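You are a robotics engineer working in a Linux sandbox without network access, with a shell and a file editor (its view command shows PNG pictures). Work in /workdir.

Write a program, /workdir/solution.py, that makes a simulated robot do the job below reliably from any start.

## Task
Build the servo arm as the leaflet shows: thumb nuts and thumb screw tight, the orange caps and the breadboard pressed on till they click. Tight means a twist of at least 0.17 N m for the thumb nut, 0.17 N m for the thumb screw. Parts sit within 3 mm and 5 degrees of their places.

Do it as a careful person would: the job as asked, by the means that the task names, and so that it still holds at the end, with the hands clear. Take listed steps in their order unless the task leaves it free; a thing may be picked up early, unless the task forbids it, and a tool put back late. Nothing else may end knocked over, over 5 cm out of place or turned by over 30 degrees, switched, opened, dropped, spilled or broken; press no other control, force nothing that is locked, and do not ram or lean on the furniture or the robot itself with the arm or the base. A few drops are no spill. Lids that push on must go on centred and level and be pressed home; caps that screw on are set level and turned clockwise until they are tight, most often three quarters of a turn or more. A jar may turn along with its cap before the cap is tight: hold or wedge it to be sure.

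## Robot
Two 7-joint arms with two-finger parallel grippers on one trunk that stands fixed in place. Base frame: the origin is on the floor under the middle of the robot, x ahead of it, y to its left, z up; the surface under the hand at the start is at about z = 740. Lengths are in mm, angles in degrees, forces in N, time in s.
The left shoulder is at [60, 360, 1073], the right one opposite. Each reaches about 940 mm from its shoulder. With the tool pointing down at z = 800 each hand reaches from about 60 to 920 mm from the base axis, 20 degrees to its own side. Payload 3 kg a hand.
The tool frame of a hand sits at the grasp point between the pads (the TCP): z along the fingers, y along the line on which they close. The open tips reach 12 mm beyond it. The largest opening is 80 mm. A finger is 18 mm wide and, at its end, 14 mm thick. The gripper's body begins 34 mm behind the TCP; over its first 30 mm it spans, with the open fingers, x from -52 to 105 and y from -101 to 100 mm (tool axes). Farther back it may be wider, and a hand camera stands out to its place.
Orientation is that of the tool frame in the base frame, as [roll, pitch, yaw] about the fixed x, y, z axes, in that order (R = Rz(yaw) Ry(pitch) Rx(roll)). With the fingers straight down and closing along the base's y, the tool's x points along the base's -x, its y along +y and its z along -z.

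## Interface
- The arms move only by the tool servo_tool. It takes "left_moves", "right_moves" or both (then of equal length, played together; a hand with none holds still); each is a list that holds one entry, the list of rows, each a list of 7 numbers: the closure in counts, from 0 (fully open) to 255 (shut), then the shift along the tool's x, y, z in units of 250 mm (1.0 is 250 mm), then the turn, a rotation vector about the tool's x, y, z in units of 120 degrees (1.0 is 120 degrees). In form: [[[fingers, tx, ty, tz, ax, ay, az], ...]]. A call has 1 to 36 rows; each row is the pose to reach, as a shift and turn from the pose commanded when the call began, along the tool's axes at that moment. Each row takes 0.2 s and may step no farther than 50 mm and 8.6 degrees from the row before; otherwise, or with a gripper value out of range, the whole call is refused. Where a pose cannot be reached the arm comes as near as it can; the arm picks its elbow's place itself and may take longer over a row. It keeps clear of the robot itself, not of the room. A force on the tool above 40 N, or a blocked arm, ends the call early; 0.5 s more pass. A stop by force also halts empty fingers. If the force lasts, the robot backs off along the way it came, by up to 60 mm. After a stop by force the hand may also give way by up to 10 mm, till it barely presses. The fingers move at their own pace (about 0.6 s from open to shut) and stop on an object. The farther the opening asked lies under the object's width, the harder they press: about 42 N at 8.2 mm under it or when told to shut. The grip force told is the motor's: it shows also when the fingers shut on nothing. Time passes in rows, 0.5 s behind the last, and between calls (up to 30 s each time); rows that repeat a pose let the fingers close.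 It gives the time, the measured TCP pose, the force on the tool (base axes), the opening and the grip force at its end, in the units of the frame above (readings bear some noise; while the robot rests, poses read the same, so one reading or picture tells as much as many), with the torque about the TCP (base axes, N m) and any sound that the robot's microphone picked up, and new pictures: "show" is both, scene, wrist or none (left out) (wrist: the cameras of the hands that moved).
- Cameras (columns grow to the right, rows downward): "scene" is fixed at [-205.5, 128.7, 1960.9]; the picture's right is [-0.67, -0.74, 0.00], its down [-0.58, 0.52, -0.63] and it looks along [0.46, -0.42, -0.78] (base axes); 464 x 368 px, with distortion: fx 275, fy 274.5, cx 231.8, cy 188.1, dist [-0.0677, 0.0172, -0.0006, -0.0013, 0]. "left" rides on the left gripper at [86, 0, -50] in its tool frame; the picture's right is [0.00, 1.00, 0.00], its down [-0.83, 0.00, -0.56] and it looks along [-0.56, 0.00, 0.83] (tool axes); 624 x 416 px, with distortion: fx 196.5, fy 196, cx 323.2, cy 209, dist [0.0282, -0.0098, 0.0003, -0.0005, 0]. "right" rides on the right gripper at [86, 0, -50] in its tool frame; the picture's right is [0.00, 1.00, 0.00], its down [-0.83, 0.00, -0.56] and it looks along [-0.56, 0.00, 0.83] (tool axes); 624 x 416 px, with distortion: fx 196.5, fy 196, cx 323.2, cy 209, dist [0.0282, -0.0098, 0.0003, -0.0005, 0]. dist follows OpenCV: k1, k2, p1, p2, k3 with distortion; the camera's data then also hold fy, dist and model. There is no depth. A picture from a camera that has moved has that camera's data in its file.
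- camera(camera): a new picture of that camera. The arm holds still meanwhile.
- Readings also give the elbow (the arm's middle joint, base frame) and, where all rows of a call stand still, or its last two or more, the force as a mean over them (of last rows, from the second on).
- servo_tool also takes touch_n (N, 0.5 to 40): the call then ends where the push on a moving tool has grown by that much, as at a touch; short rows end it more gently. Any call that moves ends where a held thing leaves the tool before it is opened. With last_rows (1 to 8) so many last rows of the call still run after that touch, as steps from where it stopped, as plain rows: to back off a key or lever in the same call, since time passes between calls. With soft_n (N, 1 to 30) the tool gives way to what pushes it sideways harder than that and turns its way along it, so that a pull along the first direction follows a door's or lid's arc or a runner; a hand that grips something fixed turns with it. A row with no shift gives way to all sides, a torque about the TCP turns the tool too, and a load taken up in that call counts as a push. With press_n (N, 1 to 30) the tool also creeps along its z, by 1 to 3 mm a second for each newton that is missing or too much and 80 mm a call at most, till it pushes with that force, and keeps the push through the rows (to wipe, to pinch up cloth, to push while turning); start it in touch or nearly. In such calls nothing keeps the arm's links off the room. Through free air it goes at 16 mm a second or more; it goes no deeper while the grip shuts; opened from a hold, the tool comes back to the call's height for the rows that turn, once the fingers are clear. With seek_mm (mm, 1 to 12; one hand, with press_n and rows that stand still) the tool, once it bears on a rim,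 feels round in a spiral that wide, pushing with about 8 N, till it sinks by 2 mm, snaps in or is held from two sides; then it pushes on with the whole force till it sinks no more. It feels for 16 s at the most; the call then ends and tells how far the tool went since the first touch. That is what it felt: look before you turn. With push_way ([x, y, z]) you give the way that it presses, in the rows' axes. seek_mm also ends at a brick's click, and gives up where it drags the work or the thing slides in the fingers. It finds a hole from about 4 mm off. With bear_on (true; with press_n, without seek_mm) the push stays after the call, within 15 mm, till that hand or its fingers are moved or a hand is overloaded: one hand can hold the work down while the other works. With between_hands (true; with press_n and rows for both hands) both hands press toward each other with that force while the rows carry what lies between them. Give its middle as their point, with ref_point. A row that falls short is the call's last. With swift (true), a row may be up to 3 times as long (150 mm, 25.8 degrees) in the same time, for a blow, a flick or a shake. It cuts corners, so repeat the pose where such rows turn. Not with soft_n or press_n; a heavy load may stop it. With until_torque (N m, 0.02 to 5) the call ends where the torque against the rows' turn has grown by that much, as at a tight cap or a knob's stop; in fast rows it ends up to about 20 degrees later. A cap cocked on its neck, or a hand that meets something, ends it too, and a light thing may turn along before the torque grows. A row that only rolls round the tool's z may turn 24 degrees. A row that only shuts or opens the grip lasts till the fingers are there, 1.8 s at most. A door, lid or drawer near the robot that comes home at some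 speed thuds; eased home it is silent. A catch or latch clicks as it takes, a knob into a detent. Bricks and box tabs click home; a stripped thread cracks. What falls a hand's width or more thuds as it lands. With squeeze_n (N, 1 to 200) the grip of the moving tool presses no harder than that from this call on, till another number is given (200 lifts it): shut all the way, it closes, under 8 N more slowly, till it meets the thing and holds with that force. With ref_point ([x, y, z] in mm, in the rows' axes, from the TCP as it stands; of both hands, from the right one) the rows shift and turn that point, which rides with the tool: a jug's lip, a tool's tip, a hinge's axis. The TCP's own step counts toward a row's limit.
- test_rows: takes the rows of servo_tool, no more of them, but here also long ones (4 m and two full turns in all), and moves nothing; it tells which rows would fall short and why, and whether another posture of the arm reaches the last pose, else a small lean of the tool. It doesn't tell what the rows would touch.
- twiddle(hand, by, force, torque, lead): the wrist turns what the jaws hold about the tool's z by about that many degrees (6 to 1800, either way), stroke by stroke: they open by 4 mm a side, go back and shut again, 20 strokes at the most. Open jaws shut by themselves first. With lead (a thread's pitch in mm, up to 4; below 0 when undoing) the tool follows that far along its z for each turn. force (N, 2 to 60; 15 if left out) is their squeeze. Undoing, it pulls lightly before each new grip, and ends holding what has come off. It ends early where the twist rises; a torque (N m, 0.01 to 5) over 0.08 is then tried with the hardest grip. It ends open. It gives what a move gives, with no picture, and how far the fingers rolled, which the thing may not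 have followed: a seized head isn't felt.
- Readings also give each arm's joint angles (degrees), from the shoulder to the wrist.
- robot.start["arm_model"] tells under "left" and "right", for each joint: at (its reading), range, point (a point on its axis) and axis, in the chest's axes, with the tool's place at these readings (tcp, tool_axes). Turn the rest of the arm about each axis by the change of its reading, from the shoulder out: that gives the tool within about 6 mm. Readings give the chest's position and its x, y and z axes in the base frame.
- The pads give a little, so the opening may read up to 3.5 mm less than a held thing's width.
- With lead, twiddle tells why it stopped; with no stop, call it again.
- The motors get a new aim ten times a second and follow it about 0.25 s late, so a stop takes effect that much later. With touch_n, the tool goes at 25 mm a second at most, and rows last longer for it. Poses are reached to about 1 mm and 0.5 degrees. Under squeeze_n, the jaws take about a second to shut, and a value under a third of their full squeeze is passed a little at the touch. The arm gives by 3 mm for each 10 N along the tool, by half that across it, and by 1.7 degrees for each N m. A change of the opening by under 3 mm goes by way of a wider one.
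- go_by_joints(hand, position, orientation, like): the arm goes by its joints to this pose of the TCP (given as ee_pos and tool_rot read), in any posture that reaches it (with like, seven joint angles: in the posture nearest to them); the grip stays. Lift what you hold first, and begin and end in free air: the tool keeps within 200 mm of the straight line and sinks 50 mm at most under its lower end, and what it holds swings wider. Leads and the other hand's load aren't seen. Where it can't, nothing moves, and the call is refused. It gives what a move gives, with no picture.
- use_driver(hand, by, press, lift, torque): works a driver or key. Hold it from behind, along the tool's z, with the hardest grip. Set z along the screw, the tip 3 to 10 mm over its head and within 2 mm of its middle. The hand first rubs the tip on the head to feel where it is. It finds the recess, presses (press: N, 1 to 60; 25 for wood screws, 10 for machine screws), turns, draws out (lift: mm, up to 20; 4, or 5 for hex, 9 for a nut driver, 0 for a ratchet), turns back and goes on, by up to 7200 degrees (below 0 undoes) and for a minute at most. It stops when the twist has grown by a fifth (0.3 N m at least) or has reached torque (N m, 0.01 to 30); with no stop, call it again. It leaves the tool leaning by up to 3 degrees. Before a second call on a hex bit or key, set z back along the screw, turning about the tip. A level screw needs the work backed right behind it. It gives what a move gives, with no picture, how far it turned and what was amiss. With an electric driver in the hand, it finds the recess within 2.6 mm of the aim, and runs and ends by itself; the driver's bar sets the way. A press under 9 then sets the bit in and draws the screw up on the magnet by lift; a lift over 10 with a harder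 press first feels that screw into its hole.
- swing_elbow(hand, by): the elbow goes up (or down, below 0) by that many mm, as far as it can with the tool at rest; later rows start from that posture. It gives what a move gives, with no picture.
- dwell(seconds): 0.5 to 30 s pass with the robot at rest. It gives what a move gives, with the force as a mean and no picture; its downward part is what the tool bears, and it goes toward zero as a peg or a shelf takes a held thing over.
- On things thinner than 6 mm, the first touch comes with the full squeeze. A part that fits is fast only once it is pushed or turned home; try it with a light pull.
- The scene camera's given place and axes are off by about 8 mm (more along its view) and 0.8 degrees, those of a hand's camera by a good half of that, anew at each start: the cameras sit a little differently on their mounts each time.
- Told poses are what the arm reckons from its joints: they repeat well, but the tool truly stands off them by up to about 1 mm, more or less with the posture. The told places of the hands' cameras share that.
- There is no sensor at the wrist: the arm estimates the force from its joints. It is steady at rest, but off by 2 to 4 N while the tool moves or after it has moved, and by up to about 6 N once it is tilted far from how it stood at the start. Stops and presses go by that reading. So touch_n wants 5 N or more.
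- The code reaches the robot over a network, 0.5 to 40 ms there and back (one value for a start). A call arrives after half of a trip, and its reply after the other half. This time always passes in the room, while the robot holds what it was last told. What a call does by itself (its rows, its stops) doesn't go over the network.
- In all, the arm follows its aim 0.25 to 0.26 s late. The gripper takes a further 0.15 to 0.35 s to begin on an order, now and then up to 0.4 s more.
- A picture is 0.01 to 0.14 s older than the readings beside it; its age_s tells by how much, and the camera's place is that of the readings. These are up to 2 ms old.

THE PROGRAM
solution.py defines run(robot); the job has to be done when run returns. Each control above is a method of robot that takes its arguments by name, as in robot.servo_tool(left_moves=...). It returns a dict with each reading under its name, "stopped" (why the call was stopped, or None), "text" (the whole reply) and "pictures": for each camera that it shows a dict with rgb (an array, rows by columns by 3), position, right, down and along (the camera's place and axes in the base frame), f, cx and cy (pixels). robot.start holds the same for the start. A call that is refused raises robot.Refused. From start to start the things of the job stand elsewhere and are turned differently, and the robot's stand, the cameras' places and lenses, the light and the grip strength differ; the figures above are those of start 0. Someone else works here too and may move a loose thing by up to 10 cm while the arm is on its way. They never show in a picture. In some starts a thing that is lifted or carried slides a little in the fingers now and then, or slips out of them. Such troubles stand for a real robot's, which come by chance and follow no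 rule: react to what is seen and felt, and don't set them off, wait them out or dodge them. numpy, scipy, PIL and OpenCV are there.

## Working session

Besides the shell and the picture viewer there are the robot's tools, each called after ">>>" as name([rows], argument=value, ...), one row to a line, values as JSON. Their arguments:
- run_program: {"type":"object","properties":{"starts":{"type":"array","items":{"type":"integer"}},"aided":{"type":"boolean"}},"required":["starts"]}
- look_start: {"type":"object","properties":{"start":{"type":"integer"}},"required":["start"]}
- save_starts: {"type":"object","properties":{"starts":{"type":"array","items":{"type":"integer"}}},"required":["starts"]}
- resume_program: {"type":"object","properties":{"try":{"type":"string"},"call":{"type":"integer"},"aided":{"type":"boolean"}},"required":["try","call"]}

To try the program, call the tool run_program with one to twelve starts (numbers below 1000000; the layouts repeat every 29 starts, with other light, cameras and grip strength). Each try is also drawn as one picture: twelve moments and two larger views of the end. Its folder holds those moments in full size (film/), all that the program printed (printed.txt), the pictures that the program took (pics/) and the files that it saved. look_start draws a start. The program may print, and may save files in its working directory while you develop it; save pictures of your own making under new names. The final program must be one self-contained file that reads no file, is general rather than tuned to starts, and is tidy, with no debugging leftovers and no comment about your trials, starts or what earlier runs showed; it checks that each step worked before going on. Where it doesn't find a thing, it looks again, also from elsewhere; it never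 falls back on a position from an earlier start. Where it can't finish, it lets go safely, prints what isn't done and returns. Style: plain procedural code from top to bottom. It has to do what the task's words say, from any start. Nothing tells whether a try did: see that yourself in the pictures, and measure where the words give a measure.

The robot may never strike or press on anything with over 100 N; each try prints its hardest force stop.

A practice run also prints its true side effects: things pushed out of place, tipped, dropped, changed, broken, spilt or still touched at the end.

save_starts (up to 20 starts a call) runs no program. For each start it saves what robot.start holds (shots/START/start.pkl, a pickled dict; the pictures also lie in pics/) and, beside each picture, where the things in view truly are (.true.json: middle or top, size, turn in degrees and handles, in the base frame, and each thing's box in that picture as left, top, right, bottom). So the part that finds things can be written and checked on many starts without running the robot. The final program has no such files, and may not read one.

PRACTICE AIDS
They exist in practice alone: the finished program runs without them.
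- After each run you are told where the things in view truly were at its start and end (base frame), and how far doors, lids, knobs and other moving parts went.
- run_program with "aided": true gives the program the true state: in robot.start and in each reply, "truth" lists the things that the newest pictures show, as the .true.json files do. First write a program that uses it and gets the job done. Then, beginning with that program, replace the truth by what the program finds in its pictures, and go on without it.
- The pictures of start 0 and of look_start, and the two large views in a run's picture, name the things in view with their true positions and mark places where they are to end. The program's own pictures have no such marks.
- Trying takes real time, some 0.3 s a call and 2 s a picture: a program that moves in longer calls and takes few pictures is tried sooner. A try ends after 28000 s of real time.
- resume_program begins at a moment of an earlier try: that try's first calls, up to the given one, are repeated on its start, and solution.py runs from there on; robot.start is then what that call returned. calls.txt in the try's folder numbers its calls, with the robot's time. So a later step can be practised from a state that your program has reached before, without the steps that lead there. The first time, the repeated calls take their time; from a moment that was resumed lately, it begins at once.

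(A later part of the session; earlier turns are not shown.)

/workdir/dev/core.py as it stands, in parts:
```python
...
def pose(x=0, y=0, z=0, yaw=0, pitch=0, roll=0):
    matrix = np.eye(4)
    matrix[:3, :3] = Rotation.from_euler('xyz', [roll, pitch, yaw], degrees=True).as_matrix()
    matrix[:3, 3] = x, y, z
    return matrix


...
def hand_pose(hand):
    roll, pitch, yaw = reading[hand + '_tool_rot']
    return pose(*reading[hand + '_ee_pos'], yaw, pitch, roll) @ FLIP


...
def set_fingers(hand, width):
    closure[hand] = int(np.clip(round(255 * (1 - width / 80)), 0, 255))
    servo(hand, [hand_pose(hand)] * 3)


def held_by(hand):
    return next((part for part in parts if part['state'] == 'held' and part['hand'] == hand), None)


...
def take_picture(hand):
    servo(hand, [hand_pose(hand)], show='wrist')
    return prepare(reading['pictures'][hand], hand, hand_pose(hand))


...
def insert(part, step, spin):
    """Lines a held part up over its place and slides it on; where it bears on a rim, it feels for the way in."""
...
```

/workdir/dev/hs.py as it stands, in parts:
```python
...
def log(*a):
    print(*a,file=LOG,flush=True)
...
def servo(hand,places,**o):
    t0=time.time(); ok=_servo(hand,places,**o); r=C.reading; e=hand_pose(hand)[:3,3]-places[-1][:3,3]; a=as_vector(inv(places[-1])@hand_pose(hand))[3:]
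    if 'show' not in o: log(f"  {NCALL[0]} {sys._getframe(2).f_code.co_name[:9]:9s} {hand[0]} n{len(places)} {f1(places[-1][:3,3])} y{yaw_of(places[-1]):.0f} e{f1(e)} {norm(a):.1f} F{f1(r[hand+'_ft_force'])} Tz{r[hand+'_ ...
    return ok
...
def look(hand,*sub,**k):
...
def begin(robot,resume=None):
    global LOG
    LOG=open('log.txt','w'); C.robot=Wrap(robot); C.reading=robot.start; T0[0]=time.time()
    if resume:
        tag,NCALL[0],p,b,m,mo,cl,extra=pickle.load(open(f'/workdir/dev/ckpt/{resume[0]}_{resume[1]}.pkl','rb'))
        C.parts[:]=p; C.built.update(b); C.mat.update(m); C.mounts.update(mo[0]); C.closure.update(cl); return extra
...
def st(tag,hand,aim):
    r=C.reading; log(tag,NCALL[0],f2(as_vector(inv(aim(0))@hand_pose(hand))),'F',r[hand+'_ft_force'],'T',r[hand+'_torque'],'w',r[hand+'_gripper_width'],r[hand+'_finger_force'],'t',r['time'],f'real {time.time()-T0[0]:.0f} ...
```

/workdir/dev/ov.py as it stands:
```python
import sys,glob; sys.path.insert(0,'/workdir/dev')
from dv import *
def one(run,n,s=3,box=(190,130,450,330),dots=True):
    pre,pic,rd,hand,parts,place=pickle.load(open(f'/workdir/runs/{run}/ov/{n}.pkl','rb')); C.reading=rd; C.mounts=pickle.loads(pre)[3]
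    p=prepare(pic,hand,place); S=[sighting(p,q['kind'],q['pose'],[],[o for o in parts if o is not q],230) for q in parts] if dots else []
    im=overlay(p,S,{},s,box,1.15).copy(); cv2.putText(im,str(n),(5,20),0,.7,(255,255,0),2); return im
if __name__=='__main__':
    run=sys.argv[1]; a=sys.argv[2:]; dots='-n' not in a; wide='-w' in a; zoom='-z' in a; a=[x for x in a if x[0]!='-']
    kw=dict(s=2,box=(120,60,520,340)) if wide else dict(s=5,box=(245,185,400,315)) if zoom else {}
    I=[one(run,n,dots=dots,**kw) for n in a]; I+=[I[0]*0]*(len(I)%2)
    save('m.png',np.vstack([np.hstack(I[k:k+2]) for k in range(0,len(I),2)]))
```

```bash
cd /workdir; cut -c1-600 runs/017_start0/log.txt
```

```text
  237 move      r n5 [768.1 -0.4 939.6] y90 e[0.4 -0.2 -0.5] 0.0 F[0.0 -0.3 -1.0] Tz0.09 w43.8/0.1 t358 1.1s 
  238 move      r n12 [560.0 -430.0 939.6] y0 e[1.4 -0.3 -0.7] 0.5 F[0.0 1.4 -1.7] Tz0.05 w43.8/0.0 t361 2.1s 
  239 move      l n10 [617.7 90.2 899.4] y-75 e[0.1 0.8 -0.5] 0.1 F[-0.7 0.3 0.0] Tz0.00 w80.1/0.1 t364 1.9s 
  240 move      l n5 [617.7 90.2 816.6] y-75 e[-0.6 -0.1 0.9] 0.1 F[0.2 -0.6 -1.6] Tz-0.16 w80.1/0.1 t366 1.2s 
  LOOK 241 dz-0.05 mat749.6 base:72; count:75; count:80; SUB thumb nut 0.81 d[0.2 -0.1 -0.0]; T-thumb[-0.1 0.1 0.6]0 1.6s
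  242 move      l n5 [617.9 90.1 794.6] y-75 e[0.2 -0.2 0.3] 0.1 F[-0.8 0.5 0.0] Tz0.06 w33.0/0.0 t369 1.1s 
  243 move      l n6 [617.9 90.1 769.6] y-75 e[-0.8 -0.4 -0.3] 0.3 F[-1.4 -0.5 0.1] Tz0.00 w33.0/0.1 t370 1.0s {'touch_n': 10}
  244 move      l n2 [617.9 90.1 766.6] y-75 e[0.8 -0.4 -0.2] 0.5 F[-1.1 -1.6 -0.8] Tz-0.03 w33.0/0.1 t371 0.8s 
  245 pick      l n1 [618.2 90.0 766.5] y-75 e[-0.2 0.3 -0.0] 0.6 F[-0.3 -0.9 -1.6] Tz-0.06 w33.0/0.1 t372 0.7s 
  246 pick      l n4 [618.0 90.3 766.5] y-75 e[0.0 -0.1 0.2] 0.4 F[-0.2 -0.5 -0.9] Tz-0.13 w23.5/42.1 t374 2.1s 
  247 move      l n5 [618.0 90.2 849.2] y-75 e[0.4 0.5 -0.8] 0.1 F[0.1 -1.0 -2.0] Tz-0.06 w23.5/42.7 t375 1.6s 
  248 move      l n6 [769.7 41.5 849.2] y-75 e[-0.4 -0.8 1.3] 0.0 F[-1.9 0.2 -1.0] Tz-0.08 w23.5/41.6 t377 2.1s 
  LOOK 249 dz-0.03 mat749.6 SUB base 0.92 d[0.2 0.1 0.1]; clamp:88; mount:80; count:76; count:67; pan s:47; HELD thumb nut 0.58 d[-0.2 -0.0 -0.2] r[-0.1 0.5 0.0]; T-base[-0.1 0.2 0.1]0; T-thumb[-0.7 1.2 1.9]0 2.7s
  250 move      l n3 [769.7 41.1 827.4] y-75 e[0.1 0.1 0.6] 0.2 F[-0.4 0.4 -1.4] Tz-0.06 w23.5/42.1 t379 1.8s 
  LOOK 251 dz0.03 mat749.6 SUB base 0.91 d[-0.3 -0.2 -0.1]; clamp:85; mount:82; count:79; count:72; pan s:77; HELD thumb nut 0.58 d[-0.1 0.0 -0.1] r[-0.1 0.1 0.0]; T-base[-0.3 0.4 0.2]0; T-thumb[-0.3 1.7 1.3]0 tilt1 1.9s
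  252 move      l n2 [769.6 41.4 821.6] y-75 e[0.1 -0.3 -0.6] 0.4 F[-0.3 0.0 0.0] Tz0.01 w23.5/42.1 t381 2.8s 
=== nut over call 252 t 381 real 27
    ! 253 servo_tool stopped in row 4 (left hand): TOUCH
  253 move      l n9 [769.7 41.1 813.0] y-75 e[-0.5 0.2 6.0] 0.0 F[-1.4 -0.6 0.5] Tz0.06 w23.5/42.4 t382 5.1s {'touch_n': 6}
touch 253 [0.08 -0.43 6.43 -0.34 -0.10 -0.01] F [-1.4, -0.6, 0.5] T [0.29, -0.24, 0.06] w 23.5 42.4 t 382.5 real 32
  LOOK 254 dz-0.09 mat749.5 base:91; clamp:83; mount:93; count:74; count:78; pan s:85; HELD thumb nut 0.61 d[-0.2 0.0 -0.2] r[-0.1 0.4 0.0]; sleev:78; T-thumb[-0.8 0.4 1.4]0 4.5s
    ! 255 twiddle fingers rolled: 360.0 | strokes: 4
twiddle 255 [0.30 0.11 5.14 -0.31 -0.15 0.19] F [-1.0, 0.0, 0.0] T [0.12, -0.17, -0.02] w 37.8 0.1 t 413.2 real 104
dict_keys(['stopped', 'text', 'time', 'left_ee_pos', 'left_tool_rot', 'left_ft_force', 'left_mean force', 'left_torque', 'left_gripper_width', 'left_finger_force', 'left_joint angles', 'left_elbow', 'right_ee_pos', 'right_tool_rot', 'right_ft_force', 'right_mean force', 'right_torque', 'right_gripper_width', 'right_finger_force', 'right_joint angles', 'right_elbow', 'chest position', 'chest axes', 'fingers rolled', 'strokes', 'truth', 'pictures'])
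  LOOK 256 dz-0.05 mat749.5 base:94; clamp:81; mount:88; count:80; count:77; pan s:78; HELD thumb nut 0.65 d[-0.2 -0.0 -0.2] r[-0.1 0.3 0.0]; sleev:78; T-thumb[0.3 0.8 1.0]0 3.3s
[{'name': 'thumb nut', 'centre': [769.0, 40.0, 806.0], 'size': [25.0, 25.0, 14.0], 'yaw': -90.0, 'tilt': 0, 'foot_top_z': [799.0, 813.0]}]
    ! 257 twiddle fingers rolled: 360.0 | strokes: 4
twiddle 257 [0.00 -0.11 4.67 -0.04 -0.00 -0.53] F [-0.7, -0.3, -0.3] T [0.08, -0.2, -0.09] w 37.8 0.0 t 444.9 real 161
dict_keys(['stopped', 'text', 'time', 'left_ee_pos', 'left_tool_rot', 'left_ft_force', 'left_mean force', 'left_torque', 'left_gripper_width', 'left_finger_force', 'left_joint angles', 'left_elbow', 'right_ee_pos', 'right_tool_rot', 'right_ft_force', 'right_mean force', 'right_torque', 'right_gripper_width', 'right_finger_force', 'right_joint angles', 'right_elbow', 'chest position', 'chest axes', 'fingers rolled', 'strokes', 'truth', 'pictures'])
  LOOK 258 dz-0.01 mat749.5 base:92; clamp:86; mount:91; count:82; count:72; pan s:75; HELD thumb nut 0.68 d[-0.3 0.0 -0.3] r[0.0 0.4 0.0]; sleev:75; T-thumb[0.1 1.0 1.4]0 3.8s
[{'name': 'thumb nut', 'centre': [769.0, 40.0, 805.0], 'size': [25.0, 25.0, 14.0], 'yaw': -91.0, 'tilt': 0, 'foot_top_z': [798.0, 812.0]}]
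    ! 259 twiddle fingers rolled: 360.0 | strokes: 4
twiddle 259 [-0.69 -0.09 4.02 0.26 0.27 -0.77] F [-1.4, -0.4, -0.9] T [0.14, -0.32, -0.07] w 37.8 0.0 t 475.6 real 226
dict_keys(['stopped', 'text', 'time', 'left_ee_pos', 'left_tool_rot', 'left_ft_force', 'left_mean force', 'left_torque', 'left_gripper_width', 'left_finger_force', 'left_joint angles', 'left_elbow', 'right_ee_pos', 'right_tool_rot', 'right_ft_force', 'right_mean force', 'right_torque', 'right_gripper_width', 'right_finger_force', 'right_joint angles', 'right_elbow', 'chest position', 'chest axes', 'fingers rolled', 'strokes', 'truth', 'pictures'])
  LOOK 260 dz-0.04 mat749.4 base:94; clamp:86; mount:88; count:80; count:68; pan s:82; HELD thumb nut 0.59 d[-0.3 -0.0 -0.3] r[-0.1 0.4 -0.0]; sleev:78; T-thumb[-0.1 1.3 1.6]0 5.9s
[{'name': 'thumb nut', 'centre': [769.0, 40.0, 804.0], 'size': [25.0, 25.0, 14.0], 'yaw': -91.0, 'tilt': 0, 'foot_top_z': [797.0, 811.0]}]
```

```bash
cd /workdir; for d in runs/009_start*; do echo $d $(stat -c '%y' $d/pics/* | sort | sed -n '1p;$p' | cut -c12-19) $(stat -c '%y' $d/shots.pkl $d/film.png | cut -c12-19); done; nproc; free -g | head -2; python dev/ov.py 017_start0 251 254 256 260 -z
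```

```text
runs/009_start0 00:00:00 00:00:00 11:59:39 00:00:00
runs/009_start12 00:00:00 00:00:00 11:59:38 00:00:00
runs/009_start17 00:00:00 00:00:00 11:59:17 00:00:00
runs/009_start22 00:00:00 00:00:00 11:59:15 00:00:00
runs/009_start24 00:00:00 00:00:00 11:59:38 00:00:00
runs/009_start27 00:00:00 00:00:00 11:59:15 00:00:00
runs/009_start3 00:00:00 00:00:00 11:59:13 00:00:00
runs/009_start7 00:00:00 00:00:00 11:59:37 00:00:00
2
               total        used        free      shared  buff/cache   available
Mem:               3           0           3           0           0           3
```

View /workdir/view/m.png

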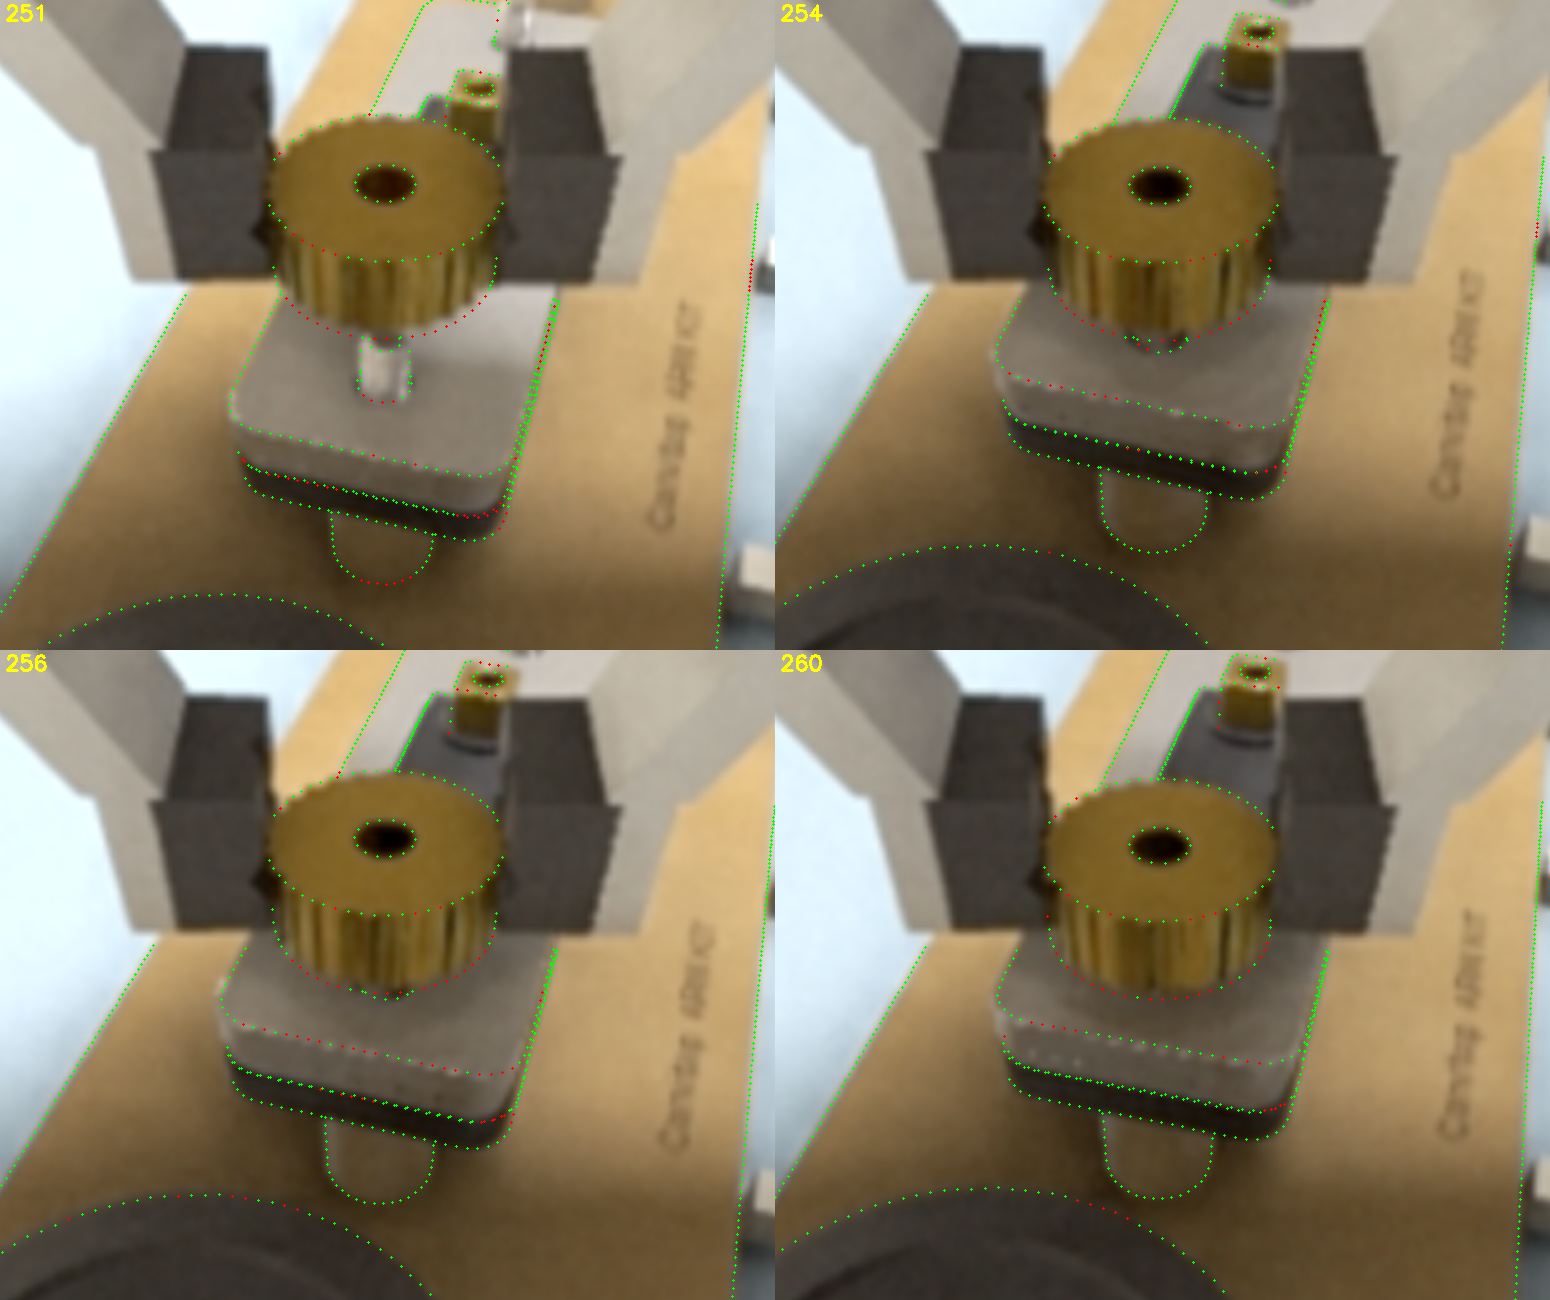

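```bash
cd /workdir; cat > solution.py <<'E'
import sys
sys.path.insert(0,'/workdir/dev')
from hs import *
def run(robot):
    begin(robot,('017_start0',252)); NCALL[0]=260
    hand='left'; part=held_by(hand); H0=hand_pose(hand); aim=lambda h: H0
    C.reading=C.robot.twiddle(hand=hand,by=1080,force=20,torque=0.25,lead=1); st('twiddle',hand,aim)
    C.look(hand,C.built['base']); log([t for t in C.reading['truth'] if 'nut' in t['name'] or 'base' in t['name']])
    C.reading=C.robot.twiddle(hand=hand,by=90,force=20,torque=0.3,lead=1); st('twiddle',hand,aim)
    C.look(hand,C.built['base']); log([t for t in C.reading['truth'] if 'nut' in t['name'] or 'base' in t['name']])
    C.closure[hand]=255; C.servo(hand,[hand_pose(hand)]*2,squeeze_n=200); st('shut',hand,aim)
    for k in range(10):
        C.servo(hand,[hand_pose(hand)@pose(yaw=-2)]*3); st('turn',hand,aim)
        if k%3==2: C.look(hand,C.built['base']); log([t['yaw'] for t in C.reading['truth'] if 'nut' in t['name'] or 'base' in t['name']])
    C.set_fingers(hand,36); st('open',hand,aim)
E
```

```text
(no output)
```

>>> resume_program(try="017_start0", call=260, aided=true)

```text
start 0: the program ran to its end; ended at 585 s after 19 calls; force stops 0; side effects: none; picture: runs/018_start0/film.png
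truly, at the start (base frame, mm): fibreboard arm base middle [790.0, -25.0, 778.0], turned -90.0 degrees; counterweight middle [762.0, 201.0, 759.0], turned -90.0 degrees; spacer sleeve middle [620.0, 197.0, 761.0], turned -90.0 degrees; counterweight middle [848.0, 205.0, 759.0], turned -90.0 degrees; spacer sleeve middle [688.0, 250.0, 761.0], turned -90.0 degrees; black servo mount middle [690.0, 60.0, 759.0], turned -90.0 degrees; pan servo middle [689.0, 175.0, 771.0], turned -98.0 degrees; silver servo clamp middle [690.0, -80.0, 761.0], turned -90.0 degrees; glide post middle [765.0, 267.0, 775.0], turned -90.0 degrees; servo horn middle [620.0, -183.0, 757.0], turned -70.0 degrees; arm boom middle [620.0, -44.0, 772.0], turned -90.0 degrees; claw servo middle [687.0, -185.0, 764.0], turned -80.0 degrees; left claw finger middle [828.0, -270.0, 756.0], turned -90.0 degrees; right claw finger middle [767.0, -270.0, 756.0], turned -90.0 degrees; claw cover middle [695.0, -303.0, 759.0], turned -90.0 degrees; thumb nut middle [618.0, 90.0, 756.0], turned -90.0 degrees
truly, at the end (base frame, mm): fibreboard arm base middle [768.0, -22.0, 778.0], turned -91.0 degrees; counterweight middle [769.0, 103.0, 768.0], turned -90.0 degrees; spacer sleeve middle [769.0, 40.0, 770.0], turned -107.0 degrees; counterweight middle [770.0, 103.0, 788.0], turned -106.0 degrees; spacer sleeve middle [768.0, -44.0, 770.0], turned -108.0 degrees; black servo mount middle [768.0, -1.0, 784.0], turned -91.0 degrees; pan servo middle [768.0, -1.0, 783.0], turned -91.0 degrees; silver servo clamp middle [768.0, -1.0, 791.0], turned -91.0 degrees; glide post middle [767.0, -134.0, 784.0], turned -121.0 degrees; servo horn middle [620.0, -183.0, 757.0], turned -70.0 degrees; arm boom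 middle [620.0, -44.0, 772.0], turned -90.0 degrees; claw servo middle [687.0, -185.0, 764.0], turned -80.0 degrees; left claw finger middle [828.0, -270.0, 756.0], turned -90.0 degrees; right claw finger middle [767.0, -270.0, 756.0], turned -90.0 degrees; claw cover middle [695.0, -303.0, 759.0], turned -90.0 degrees; thumb nut middle [768.0, 40.0, 801.0], turned -125.0 degrees
```

```bash
cd /workdir; grep -v '<module>' runs/018_start0/log.txt | cut -c1-420
```

```text
    ! 261 twiddle fingers rolled: 1050.0 | strokes: 7
twiddle 261 [-0.30 -0.25 -0.89 0.13 -0.27 -150.72] F [-0.9, 0.6, -0.9] T [0.06, -0.29, -0.05] w 37.8 0.1 t 541.7 real 141
  LOOK 262 dz-0.41 mat749.2 SUB base 0.87 d[0.8 -2.1 -0.7]; clamp:83; mount:88; count:58; count:79; pan s:70; HELD thumb nut 0.57 d[-0.3 0.0 -0.3] r[-0.0 0.5 0.0]; T-base[-0.5 0.6 -0.3]0; T-thumb[0.6 -0.2 0.7]0 3.7s
[{'name': 'fibreboard arm base', 'centre': [768.0, -22.0, 778.0], 'size': [330.0, 104.0, 58.0], 'yaw': -91.0, 'tilt': 0, 'foot_top_z': [749.0, 807.0]}, {'name': 'thumb nut', 'centre': [768.0, 40.0, 802.0], 'size': [25.0, 25.0, 14.0], 'yaw': -61.0, 'tilt': 0, 'foot_top_z': [795.0, 809.0]}, {'name': 'thumb nut', 'centre': [622.0, 146.0, 756.0], 'size': [25.0, 25.0, 14.0], 'yaw': -90.0, 'tilt': 0, 'foot_top_z': [749.0, 
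    ! 263 twiddle fingers rolled: 90.0 | strokes: 2
twiddle 263 [-0.51 -0.30 -0.78 -0.36 -0.83 -120.31] F [-1.3, 0.4, -1.2] T [0.09, -0.25, -0.03] w 37.2 0.0 t 566.6 real 193
  LOOK 264 dz0.20 mat749.4 SUB base 0.56 d[0.0 0.0 0.1]; clamp:87; mount:90; count:78; count:70; pan s:70; HELD thumb nut 0.58 d[-0.3 0.0 -0.3] r[0.0 0.5 0.0]; glide:76; T-base[-0.4 0.6 -0.1]0; T-thumb[0.8 0.0 1.6]0 3.7s
[{'name': 'fibreboard arm base', 'centre': [768.0, -22.0, 778.0], 'size': [330.0, 104.0, 58.0], 'yaw': -91.0, 'tilt': 0, 'foot_top_z': [749.0, 807.0]}, {'name': 'thumb nut', 'centre': [768.0, 40.0, 801.0], 'size': [25.0, 25.0, 14.0], 'yaw': -113.0, 'tilt': 0, 'foot_top_z': [794.0, 808.0]}, {'name': 'thumb nut', 'centre': [622.0, 146.0, 756.0], 'size': [25.0, 25.0, 14.0], 'yaw': -90.0, 'tilt': 0, 'foot_top_z': [749.0,
shut 265 [-0.51 -0.30 -0.68 -0.42 -0.73 -120.31] F [-0.2, 0.1, -0.8] T [0.37, -0.3, -0.06] w 23.8 41.9 t 568.9 real 200
turn 266 [-0.51 -0.30 -0.68 -0.23 -0.68 -122.02] F [-1.2, 0.4, -1.5] T [0.13, -0.31, 0.02] w 23.8 41.7 t 570.0 real 204
turn 267 [-0.51 -0.30 -0.68 -0.30 -0.64 -123.72] F [-0.7, -0.1, -0.6] T [0.07, -0.12, 0.07] w 23.8 41.9 t 571.1 real 206
turn 268 [-0.48 -0.20 -0.68 -0.43 -0.78 -125.71] F [-1.8, -0.3, -0.6] T [0.32, -0.28, 0.07] w 23.8 42.4 t 572.2 real 211
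  LOOK 269 dz0.07 mat749.5 SUB base 0.55 d[0.2 -0.0 0.0]; clamp:85; mount:90; count:79; count:68; pan s:63; HELD thumb nut 0.55 d[-0.0 -0.0 -0.1] r[-0.1 -0.0 0.0]; T-base[-0.5 0.4 0.0]0; T-thumb[0.8 -0.0 1.5]0 3.3s
[-91.0, -119.0, -90.0]
turn 270 [-0.60 -0.27 -0.68 -0.01 -0.65 -127.72] F [-1.7, -0.6, -0.7] T [0.2, -0.3, 0.28] w 23.8 42.1 t 574.5 real 218
turn 271 [-0.60 -0.27 -0.68 -0.13 -0.79 -129.62] F [-0.7, -0.3, 0.5] T [0.37, -0.09, 0.12] w 23.8 42.2 t 575.6 real 222
turn 272 [-0.61 -0.28 -0.78 -0.37 -0.71 -131.81] F [-0.6, -0.4, -0.5] T [0.26, -0.23, 0.29] w 24.0 42.5 t 576.7 real 225
  LOOK 273 dz-0.05 mat749.4 SUB base 0.70 d[-0.1 0.0 -0.0]; clamp:85; mount:70; count:75; count:76; pan s:60; HELD thumb nut 0.67 d[0.0 -0.1 -0.1] r[-0.1 -0.1 0.0]; T-base[-0.4 0.5 -0.0]0; T-thumb[0.8 0.1 1.3]0 3.8s
[-91.0, -123.0, -90.0]
turn 274 [-0.58 -0.18 -0.68 -0.43 -0.67 -133.61] F [-1.1, -0.2, -0.8] T [0.34, -0.33, 0.21] w 24.0 41.6 t 578.9 real 233
turn 275 [-0.58 -0.18 -0.68 -0.26 -0.55 -135.82] F [0.3, -0.8, -0.3] T [0.32, -0.19, 0.32] w 24.0 42.2 t 580.0 real 236
turn 276 [-0.58 -0.18 -0.68 -0.31 -0.50 -137.52] F [-1.2, -1.4, -0.6] T [0.43, -0.24, 0.24] w 24.0 41.9 t 581.1 real 239
  LOOK 277 dz0.06 mat749.5 SUB base 0.76 d[0.0 0.0 0.0]; clamp:86; mount:85; count:79; count:73; pan s:70; HELD thumb nut 0.71 d[0.1 -0.1 -0.1] r[-0.1 -0.2 0.0]; T-base[-0.4 0.5 0.0]0; T-thumb[0.9 0.1 1.4]0 3.7s
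[-91.0, -124.0, -90.0]
turn 278 [-0.58 -0.18 -0.68 -0.49 -0.51 -139.51] F [0.2, 0.2, -0.3] T [0.17, -0.22, 0.27] w 24.0 41.8 t 583.2 real 248
  279 run       l n3 [768.1 40.7 813.6] y145 e[-0.1 0.0 -0.1] 0.8 F[0.5 0.7 -1.0] Tz-0.06 w36.1/0.0 t585 2.5s 
open 279 [-0.61 -0.28 -0.78 0.09 -0.61 -140.22] F [0.5, 0.7, -1.0] T [0.05, -0.1, -0.06] w 36.1 0.0 t 584.8 real 250
```

```bash
cd /workdir; cat > solution.py <<'E'
import sys
sys.path.insert(0,'/workdir/dev')
from hs import *
def run(robot):
    begin(robot,('017_start0',252)); NCALL[0]=260
    hand='left'; part=held_by(hand); H0=hand_pose(hand); aim=lambda h: H0
    def ny():
        C.take_picture(hand); log('   TRUTH',[(t['yaw'],t['centre'][2]) for t in C.reading['truth'] if ('nut' in t['name'] or 'base' in t['name']) and t['centre'][0]>700],C.reading[hand+'_torque'])
    def roll(by,rate,sink=0,**o):
        n=int(np.ceil(abs(by)/rate)); h=hand_pose(hand)
        return C.servo(hand,[h]+[h@pose(z=-sink*(k+1)/n,yaw=-by*(k+1)/n) for k in range(n)],**o)
    for k in range(4):
        C.closure[hand]=255; roll(240,24,0.67); st('fwd',hand,aim)
        C.closure[hand]=int(255*(1-32/80)); roll(-240,24); st('back',hand,aim)
    ny()
    C.closure[hand]=255
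    for k in range(14):
        roll(15,5); st('turn',hand,aim); ny()
    roll(-60,5); st('undo',hand,aim); ny()
    for tq in (.1,.15,.2,.25,.3):
        roll(60,4,until_torque=tq); st(f'until {tq}',hand,aim); ny()
        roll(-30,5); st('undo',hand,aim); ny()
E
```

```text
(no output)
```

>>> resume_program(try="017_start0", call=260, aided=true)

```text
start 0: the program ran to its end; ended at 570 s after 59 calls; force stops 0; side effects: ak nut0 is still touched; picture: runs/019_start0/film.png
truly, at the start (base frame, mm): fibreboard arm base middle [790.0, -25.0, 778.0], turned -90.0 degrees; counterweight middle [762.0, 201.0, 759.0], turned -90.0 degrees; spacer sleeve middle [620.0, 197.0, 761.0], turned -90.0 degrees; counterweight middle [848.0, 205.0, 759.0], turned -90.0 degrees; spacer sleeve middle [688.0, 250.0, 761.0], turned -90.0 degrees; black servo mount middle [690.0, 60.0, 759.0], turned -90.0 degrees; pan servo middle [689.0, 175.0, 771.0], turned -98.0 degrees; silver servo clamp middle [690.0, -80.0, 761.0], turned -90.0 degrees; glide post middle [765.0, 267.0, 775.0], turned -90.0 degrees; servo horn middle [620.0, -183.0, 757.0], turned -70.0 degrees; arm boom middle [620.0, -44.0, 772.0], turned -90.0 degrees; claw servo middle [687.0, -185.0, 764.0], turned -80.0 degrees; left claw finger middle [828.0, -270.0, 756.0], turned -90.0 degrees; right claw finger middle [767.0, -270.0, 756.0], turned -90.0 degrees; claw cover middle [695.0, -303.0, 759.0], turned -90.0 degrees; thumb nut middle [618.0, 90.0, 756.0], turned -90.0 degrees
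truly, at the end (base frame, mm): fibreboard arm base middle [769.0, -21.0, 778.0], turned -90.0 degrees; counterweight middle [768.0, 104.0, 768.0], turned -89.0 degrees; spacer sleeve middle [769.0, 40.0, 770.0], turned -106.0 degrees; counterweight middle [769.0, 104.0, 788.0], turned -105.0 degrees; spacer sleeve middle [769.0, -44.0, 770.0], turned -107.0 degrees; black servo mount middle [768.0, -1.0, 784.0], turned -90.0 degrees; pan servo middle [769.0, 0.0, 783.0], turned -90.0 degrees; silver servo clamp middle [769.0, -1.0, 791.0], turned -90.0 degrees; glide post middle [770.0, -133.0, 784.0], turned -120.0 degrees; servo horn middle [620.0, -183.0, 757.0], turned -70.0 degrees; arm boom middle [620.0, -44.0, 772.0], turned -90.0 degrees; claw servo middle [687.0, -185.0, 764.0], turned -80.0 degrees; left claw finger middle [828.0, -270.0, 756.0], turned -90.0 degrees; right claw finger middle [767.0, -270.0, 756.0], turned -90.0 degrees; claw cover middle [695.0, -303.0, 759.0], turned -90.0 degrees; thumb nut middle [768.0, 41.0, 801.0], turned -86.0 degrees
```

```bash
cd /workdir; grep -v ' roll \| run ' runs/019_start0/log.txt | cut -c1-300
```

```text
    ! 261 servo_tool left hand out of reach, approached as far as the arm can: row 9 (row 9: joint 7 at its end (1 is at the shoulder); short by 0.0 mm and 12.0 degrees)
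fwd 261 [0.42 -1.56 -0.29 0.61 0.19 179.19] F [-3.9, -3.0, -0.2] T [0.28, -0.17, -0.02] w 23.5 42.6 t 479.1 real 18
back 262 [-0.16 0.15 0.40 0.34 -0.05 59.87] F [-0.7, -0.6, -1.9] T [0.18, -0.09, 0.05] w 32.6 0.1 t 482.9 real 23
fwd 263 [-0.93 -0.80 -0.16 -0.01 0.65 179.60] F [-4.3, 0.4, 0.7] T [0.03, 0.08, -0.11] w 23.5 41.9 t 486.4 real 39
back 264 [0.25 -0.18 -0.51 0.25 -0.10 59.97] F [-1.0, 1.4, -0.9] T [-0.01, -0.13, -0.01] w 32.6 0.1 t 489.9 real 46
fwd 265 [-0.88 -0.52 -0.97 0.45 0.35 179.10] F [-4.6, -1.5, 0.7] T [0.15, -0.26, -0.07] w 23.5 41.7 t 493.3 real 61
back 266 [-0.45 0.07 -1.89 0.28 0.04 59.77] F [-1.4, -0.1, -0.1] T [0.09, -0.39, -0.1] w 32.6 0.1 t 496.4 real 66
fwd 267 [-1.04 -0.20 -2.27 0.61 0.18 179.39] F [-4.1, 0.0, 0.1] T [-0.04, -0.16, -0.02] w 23.5 42.4 t 499.8 real 85
back 268 [-0.06 -0.03 -1.90 0.47 -0.09 59.67] F [-0.1, 0.6, 0.1] T [-0.03, -0.2, -0.1] w 32.6 0.1 t 502.8 real 91
   TRUTH [(-89.0, 778.0), (88.0, 802.0)] [0.02, -0.14, -0.03]
turn 270 [-0.21 -0.11 -2.79 0.11 -0.02 44.68] F [-0.9, -0.2, -1.3] T [-0.03, -0.21, -0.07] w 23.5 42.1 t 505.2 real 100
   TRUTH [(-89.0, 778.0), (74.0, 802.0)] [-0.06, -0.12, -0.07]
turn 272 [-0.12 -0.14 -2.90 -0.22 0.01 29.48] F [0.3, 0.6, -0.6] T [-0.15, -0.01, -0.09] w 23.5 42.0 t 507.3 real 112
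   TRUTH [(-89.0, 778.0), (58.0, 802.0)] [-0.11, -0.01, -0.12]
turn 274 [-0.14 -0.23 -2.89 -0.23 0.01 14.49] F [-1.7, -1.5, -0.7] T [-0.14, -0.14, 0.07] w 23.5 42.3 t 509.6 real 126
   TRUTH [(-89.0, 778.0), (44.0, 802.0)] [-0.14, -0.14, 0.07]
turn 276 [-0.16 -0.33 -2.89 -0.21 -0.00 -0.30] F [0.1, -1.9, -0.7] T [0.0, 0.05, -0.11] w 23.5 41.7 t 511.7 real 137
   TRUTH [(-89.0, 778.0), (29.0, 802.0)] [0.02, 0.02, -0.1]
turn 278 [-0.21 -0.53 -2.89 -0.35 0.07 -15.50] F [-1.4, -2.1, -0.9] T [0.07, 0.01, -0.03] w 23.5 42.2 t 513.7 real 150
   TRUTH [(-89.0, 778.0), (13.0, 802.0)] [0.09, 0.01, -0.03]
turn 280 [-0.31 -0.50 -2.88 -0.28 0.13 -30.40] F [-0.3, -3.5, 0.3] T [0.12, 0.08, 0.01] w 23.5 41.8 t 515.8 real 163
   TRUTH [(-89.0, 778.0), (-1.0, 802.0)] [0.13, 0.1, 0.01]
turn 282 [-0.30 -0.50 -2.69 -0.36 0.04 -45.30] F [0.1, -3.8, -0.7] T [0.22, 0.11, -0.05] w 23.5 41.7 t 517.8 real 175
   TRUTH [(-89.0, 778.0), (-16.0, 802.0)] [0.19, 0.09, -0.02]
turn 284 [-0.38 -0.38 -2.78 -0.23 0.36 -60.51] F [-3.3, 0.4, -0.6] T [0.09, -0.08, -0.05] w 23.5 42.5 t 519.9 real 188
   TRUTH [(-89.0, 778.0), (-31.0, 802.0)] [0.1, -0.07, -0.07]
turn 286 [-0.48 -0.35 -2.78 -0.24 0.29 -75.62] F [-4.9, 0.1, -0.8] T [0.41, -0.26, -0.1] w 23.5 42.2 t 521.9 real 200
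   TRUTH [(-89.0, 778.0), (-47.0, 802.0)] [0.38, -0.25, -0.09]
turn 288 [-0.55 -0.23 -2.88 -0.16 0.29 -90.63] F [-4.5, 3.8, -1.4] T [-0.17, -0.12, -0.07] w 23.5 42.2 t 524.0 real 212
   TRUTH [(-89.0, 778.0), (-62.0, 802.0)] [0.01, -0.09, -0.08]
turn 290 [-0.53 -0.14 -2.88 -0.04 0.15 -105.33] F [-3.9, 2.2, -1.2] T [0.05, -0.14, -0.01] w 23.5 42.2 t 526.0 real 224
   TRUTH [(-89.0, 778.0), (-76.0, 802.0)] [0.1, -0.18, -0.02]
turn 292 [-0.62 -0.11 -2.88 -0.03 0.05 -120.33] F [-0.7, 0.1, -0.7] T [0.13, -0.19, 0.12] w 23.5 42.0 t 528.1 real 237
   TRUTH [(-89.0, 778.0), (-91.0, 801.0)] [0.06, -0.17, 0.05]
turn 294 [-0.70 0.01 -2.88 -0.22 0.05 -135.22] F [-4.6, 2.4, -1.5] T [0.14, -0.22, 0.18] w 23.5 41.6 t 530.2 real 249
   TRUTH [(-89.0, 778.0), (-106.0, 801.0)] [0.14, -0.26, 0.08]
turn 296 [-0.48 0.06 -2.89 -0.38 0.06 -149.82] F [-1.6, 0.7, -1.5] T [0.07, -0.32, 0.42] w 23.5 41.9 t 532.3 real 260
   TRUTH [(-89.0, 778.0), (-119.0, 801.0)] [-0.09, -0.2, 0.18]
undo 298 [-0.25 0.11 -2.70 -0.32 0.77 -90.63] F [0.8, -1.7, 0.1] T [0.46, -0.22, -0.07] w 23.5 42.4 t 536.2 real 283
   TRUTH [(-89.0, 778.0), (-62.0, 802.0)] [0.45, -0.2, -0.06]
    ! 300 servo_tool stopped in row 12 (left hand): the torque grew by the amount asked; the commanded pose is now the measured one
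until 0.1 300 [-0.38 0.03 -2.79 -0.17 0.19 -129.13] F [-0.9, 0.1, 0.9] T [-0.09, -0.39, -0.06] w 23.5 42.2 t 540.2 real 305
   TRUTH [(-89.0, 778.0), (-100.0, 801.0)] [-0.12, -0.23, 0.03]
undo 302 [-0.38 0.04 -2.69 -0.44 0.75 -98.73] F [-1.1, 0.4, -1.3] T [0.13, -0.36, -0.04] w 23.5 42.2 t 542.8 real 321
   TRUTH [(-89.0, 778.0), (-70.0, 802.0)] [0.23, -0.31, -0.06]
    ! 304 servo_tool stopped in row 12 (left hand): the torque grew by the amount asked; the commanded pose is now the measured one
until 0.15 304 [-0.48 0.06 -2.79 0.02 0.19 -134.13] F [-0.3, -0.5, -0.9] T [-0.2, -0.18, -0.03] w 23.5 42.2 t 546.7 real 344
   TRUTH [(-89.0, 778.0), (-105.0, 801.0)] [0.09, -0.17, 0.02]
undo 306 [-0.38 0.03 -2.79 -0.29 0.73 -103.83] F [1.0, -0.4, -0.7] T [0.43, -0.22, 0.01] w 23.5 42.4 t 549.5 real 361
   TRUTH [(-89.0, 778.0), (-75.0, 802.0)] [0.37, -0.21, 0.04]
    ! 308 servo_tool stopped in row 11 (left hand): the torque grew by the amount asked; the commanded pose is now the measured one
until 0.2 308 [-0.50 -0.04 -2.89 -0.22 0.20 -141.32] F [0.0, -0.9, -0.5] T [-0.06, -0.1, -0.1] w 23.5 42.0 t 553.2 real 381
   TRUTH [(-89.0, 778.0), (-111.0, 801.0)] [0.3, -0.18, -0.03]
undo 310 [-0.43 -0.16 -2.79 -0.16 0.88 -111.03] F [-0.8, 0.6, -1.3] T [0.3, -0.22, 0.09] w 23.5 42.0 t 555.9 real 396
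   TRUTH [(-89.0, 778.0), (-81.0, 801.0)] [0.3, -0.27, 0.09]
    ! 312 servo_tool stopped in row 13 (left hand): the torque grew by the amount asked; the commanded pose is now the measured one
until 0.25 312 [-0.75 -0.19 -2.98 0.15 0.18 -156.01] F [-0.2, -0.7, -1.6] T [0.13, -0.17, -0.15] w 23.5 41.9 t 560.8 real 423
   TRUTH [(-90.0, 778.0), (-124.0, 801.0)] [-0.03, -0.1, -0.03]
undo 314 [-0.70 -0.40 -2.97 -0.17 0.87 -125.83] F [-0.7, 1.1, -0.7] T [0.3, -0.28, -0.18] w 23.5 42.2 t 563.4 real 440
   TRUTH [(-90.0, 778.0), (-98.0, 801.0)] [0.25, -0.31, -0.08]
    ! 316 servo_tool stopped in row 7 (left hand): the torque grew by the amount asked; the commanded pose is now the measured one
until 0.3 316 [-0.75 -0.19 -2.98 0.10 -0.03 -145.52] F [0.4, 0.3, -0.4] T [0.17, -0.13, -0.18] w 23.5 42.1 t 567.0 real 460
   TRUTH [(-90.0, 778.0), (-116.0, 801.0)] [0.21, -0.18, -0.24]
undo 318 [-0.68 -0.31 -2.98 -0.30 0.49 -115.33] F [-1.8, -0.2, -0.6] T [0.17, -0.41, -0.09] w 23.5 42.7 t 569.6 real 475
   TRUTH [(-90.0, 778.0), (-86.0, 801.0)] [0.19, -0.39, -0.07]
```

```bash
cd /workdir; cat dev/plantest.py
```

```text
import sys,time; sys.path.insert(0,'/workdir/dev')
from dv import *
def show(tag,part,ch):
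    if not ch: print(tag,part['kind'],'NONE'); return
    c,h,g,goal=ch; pts=standing_points([o for o in C.parts if o is not part]); o=[]
    for pl in (part['pose']@inv(g),goal@inv(g)): o.append(f"({pl[0,3]:.0f},{pl[1,3]:.0f}) yaw {yaw_of(pl):.0f} spare {reach_to_spare(h,pl):.0f} room {clearance(pl,opening_for(part),pts):.1f}")
    print(f"{tag} {part['kind']:18s}{c:5.1f} {h:5s} lean {np.degrees(np.arcsin(-inv(g)[2,0])):.0f}",' -> '.join(o),f'{time.time()-t0:.1f}s')
for s in map(int,sys.argv[1:]):
    p,b,m,mo=pickle.load(open(f'/tmp/sv{s}.pkl','rb')); C.parts[:]=p; C.built.clear(); C.built.update(b); C.mat.update(m); base=b['base']
    x,y,z=carry(inv(base['pose']),standing_points([q for q in p if q is not base])).T
    room=(-y-52)[(abs(x)<170)&(y<0)].min(); by=min(base['pose'][0,3]-766,room-3,30); t0=time.time()
    goal=base['pose']@pose(y=-by); show(f'room {room:.1f}',base,best_carry(base,goal)); base['pose']=goal
    for k,step in enumerate(STEPS):
        if step['kind']=='boom':
            for n in range(k+1,len(STEPS)):
                com=outlook(STEPS[k:n+1])
                for part in [q for q in p if q['kind']==STEPS[n]['kind'] and q['state']=='loose']:
                    t0=time.time(); ch=best_carry(part,com[-1]['pose'],points=standing_points([o for o in p if o is not part]+com[:-1]))
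                    if not ch or ch[0]>12:
                        print('   hard',part['kind'],ch and ch[0]); ch=best_stopover(part,com[-1]['pose'],com[:-1]); show('   aside',part,ch)
                        if ch: part['pose']=ch[3]
        for tr in range(2):
            t0=time.time(); g=seat(step,C.built[step['host']])
            ch,part=min(((best_carry(q,g),q) for q in p if q['kind']==step['kind'] and q['state']=='loose'),key=lambda o:o[0][0] if o[0] else np.inf)
            if ch: break
            ch=best_stopover(part,g); show('   relay',part,ch)
            if ch: part['pose']=ch[3]
        show(k,part,ch); part.update(pose=g,state='built'); C.built[part['kind']]=part
```

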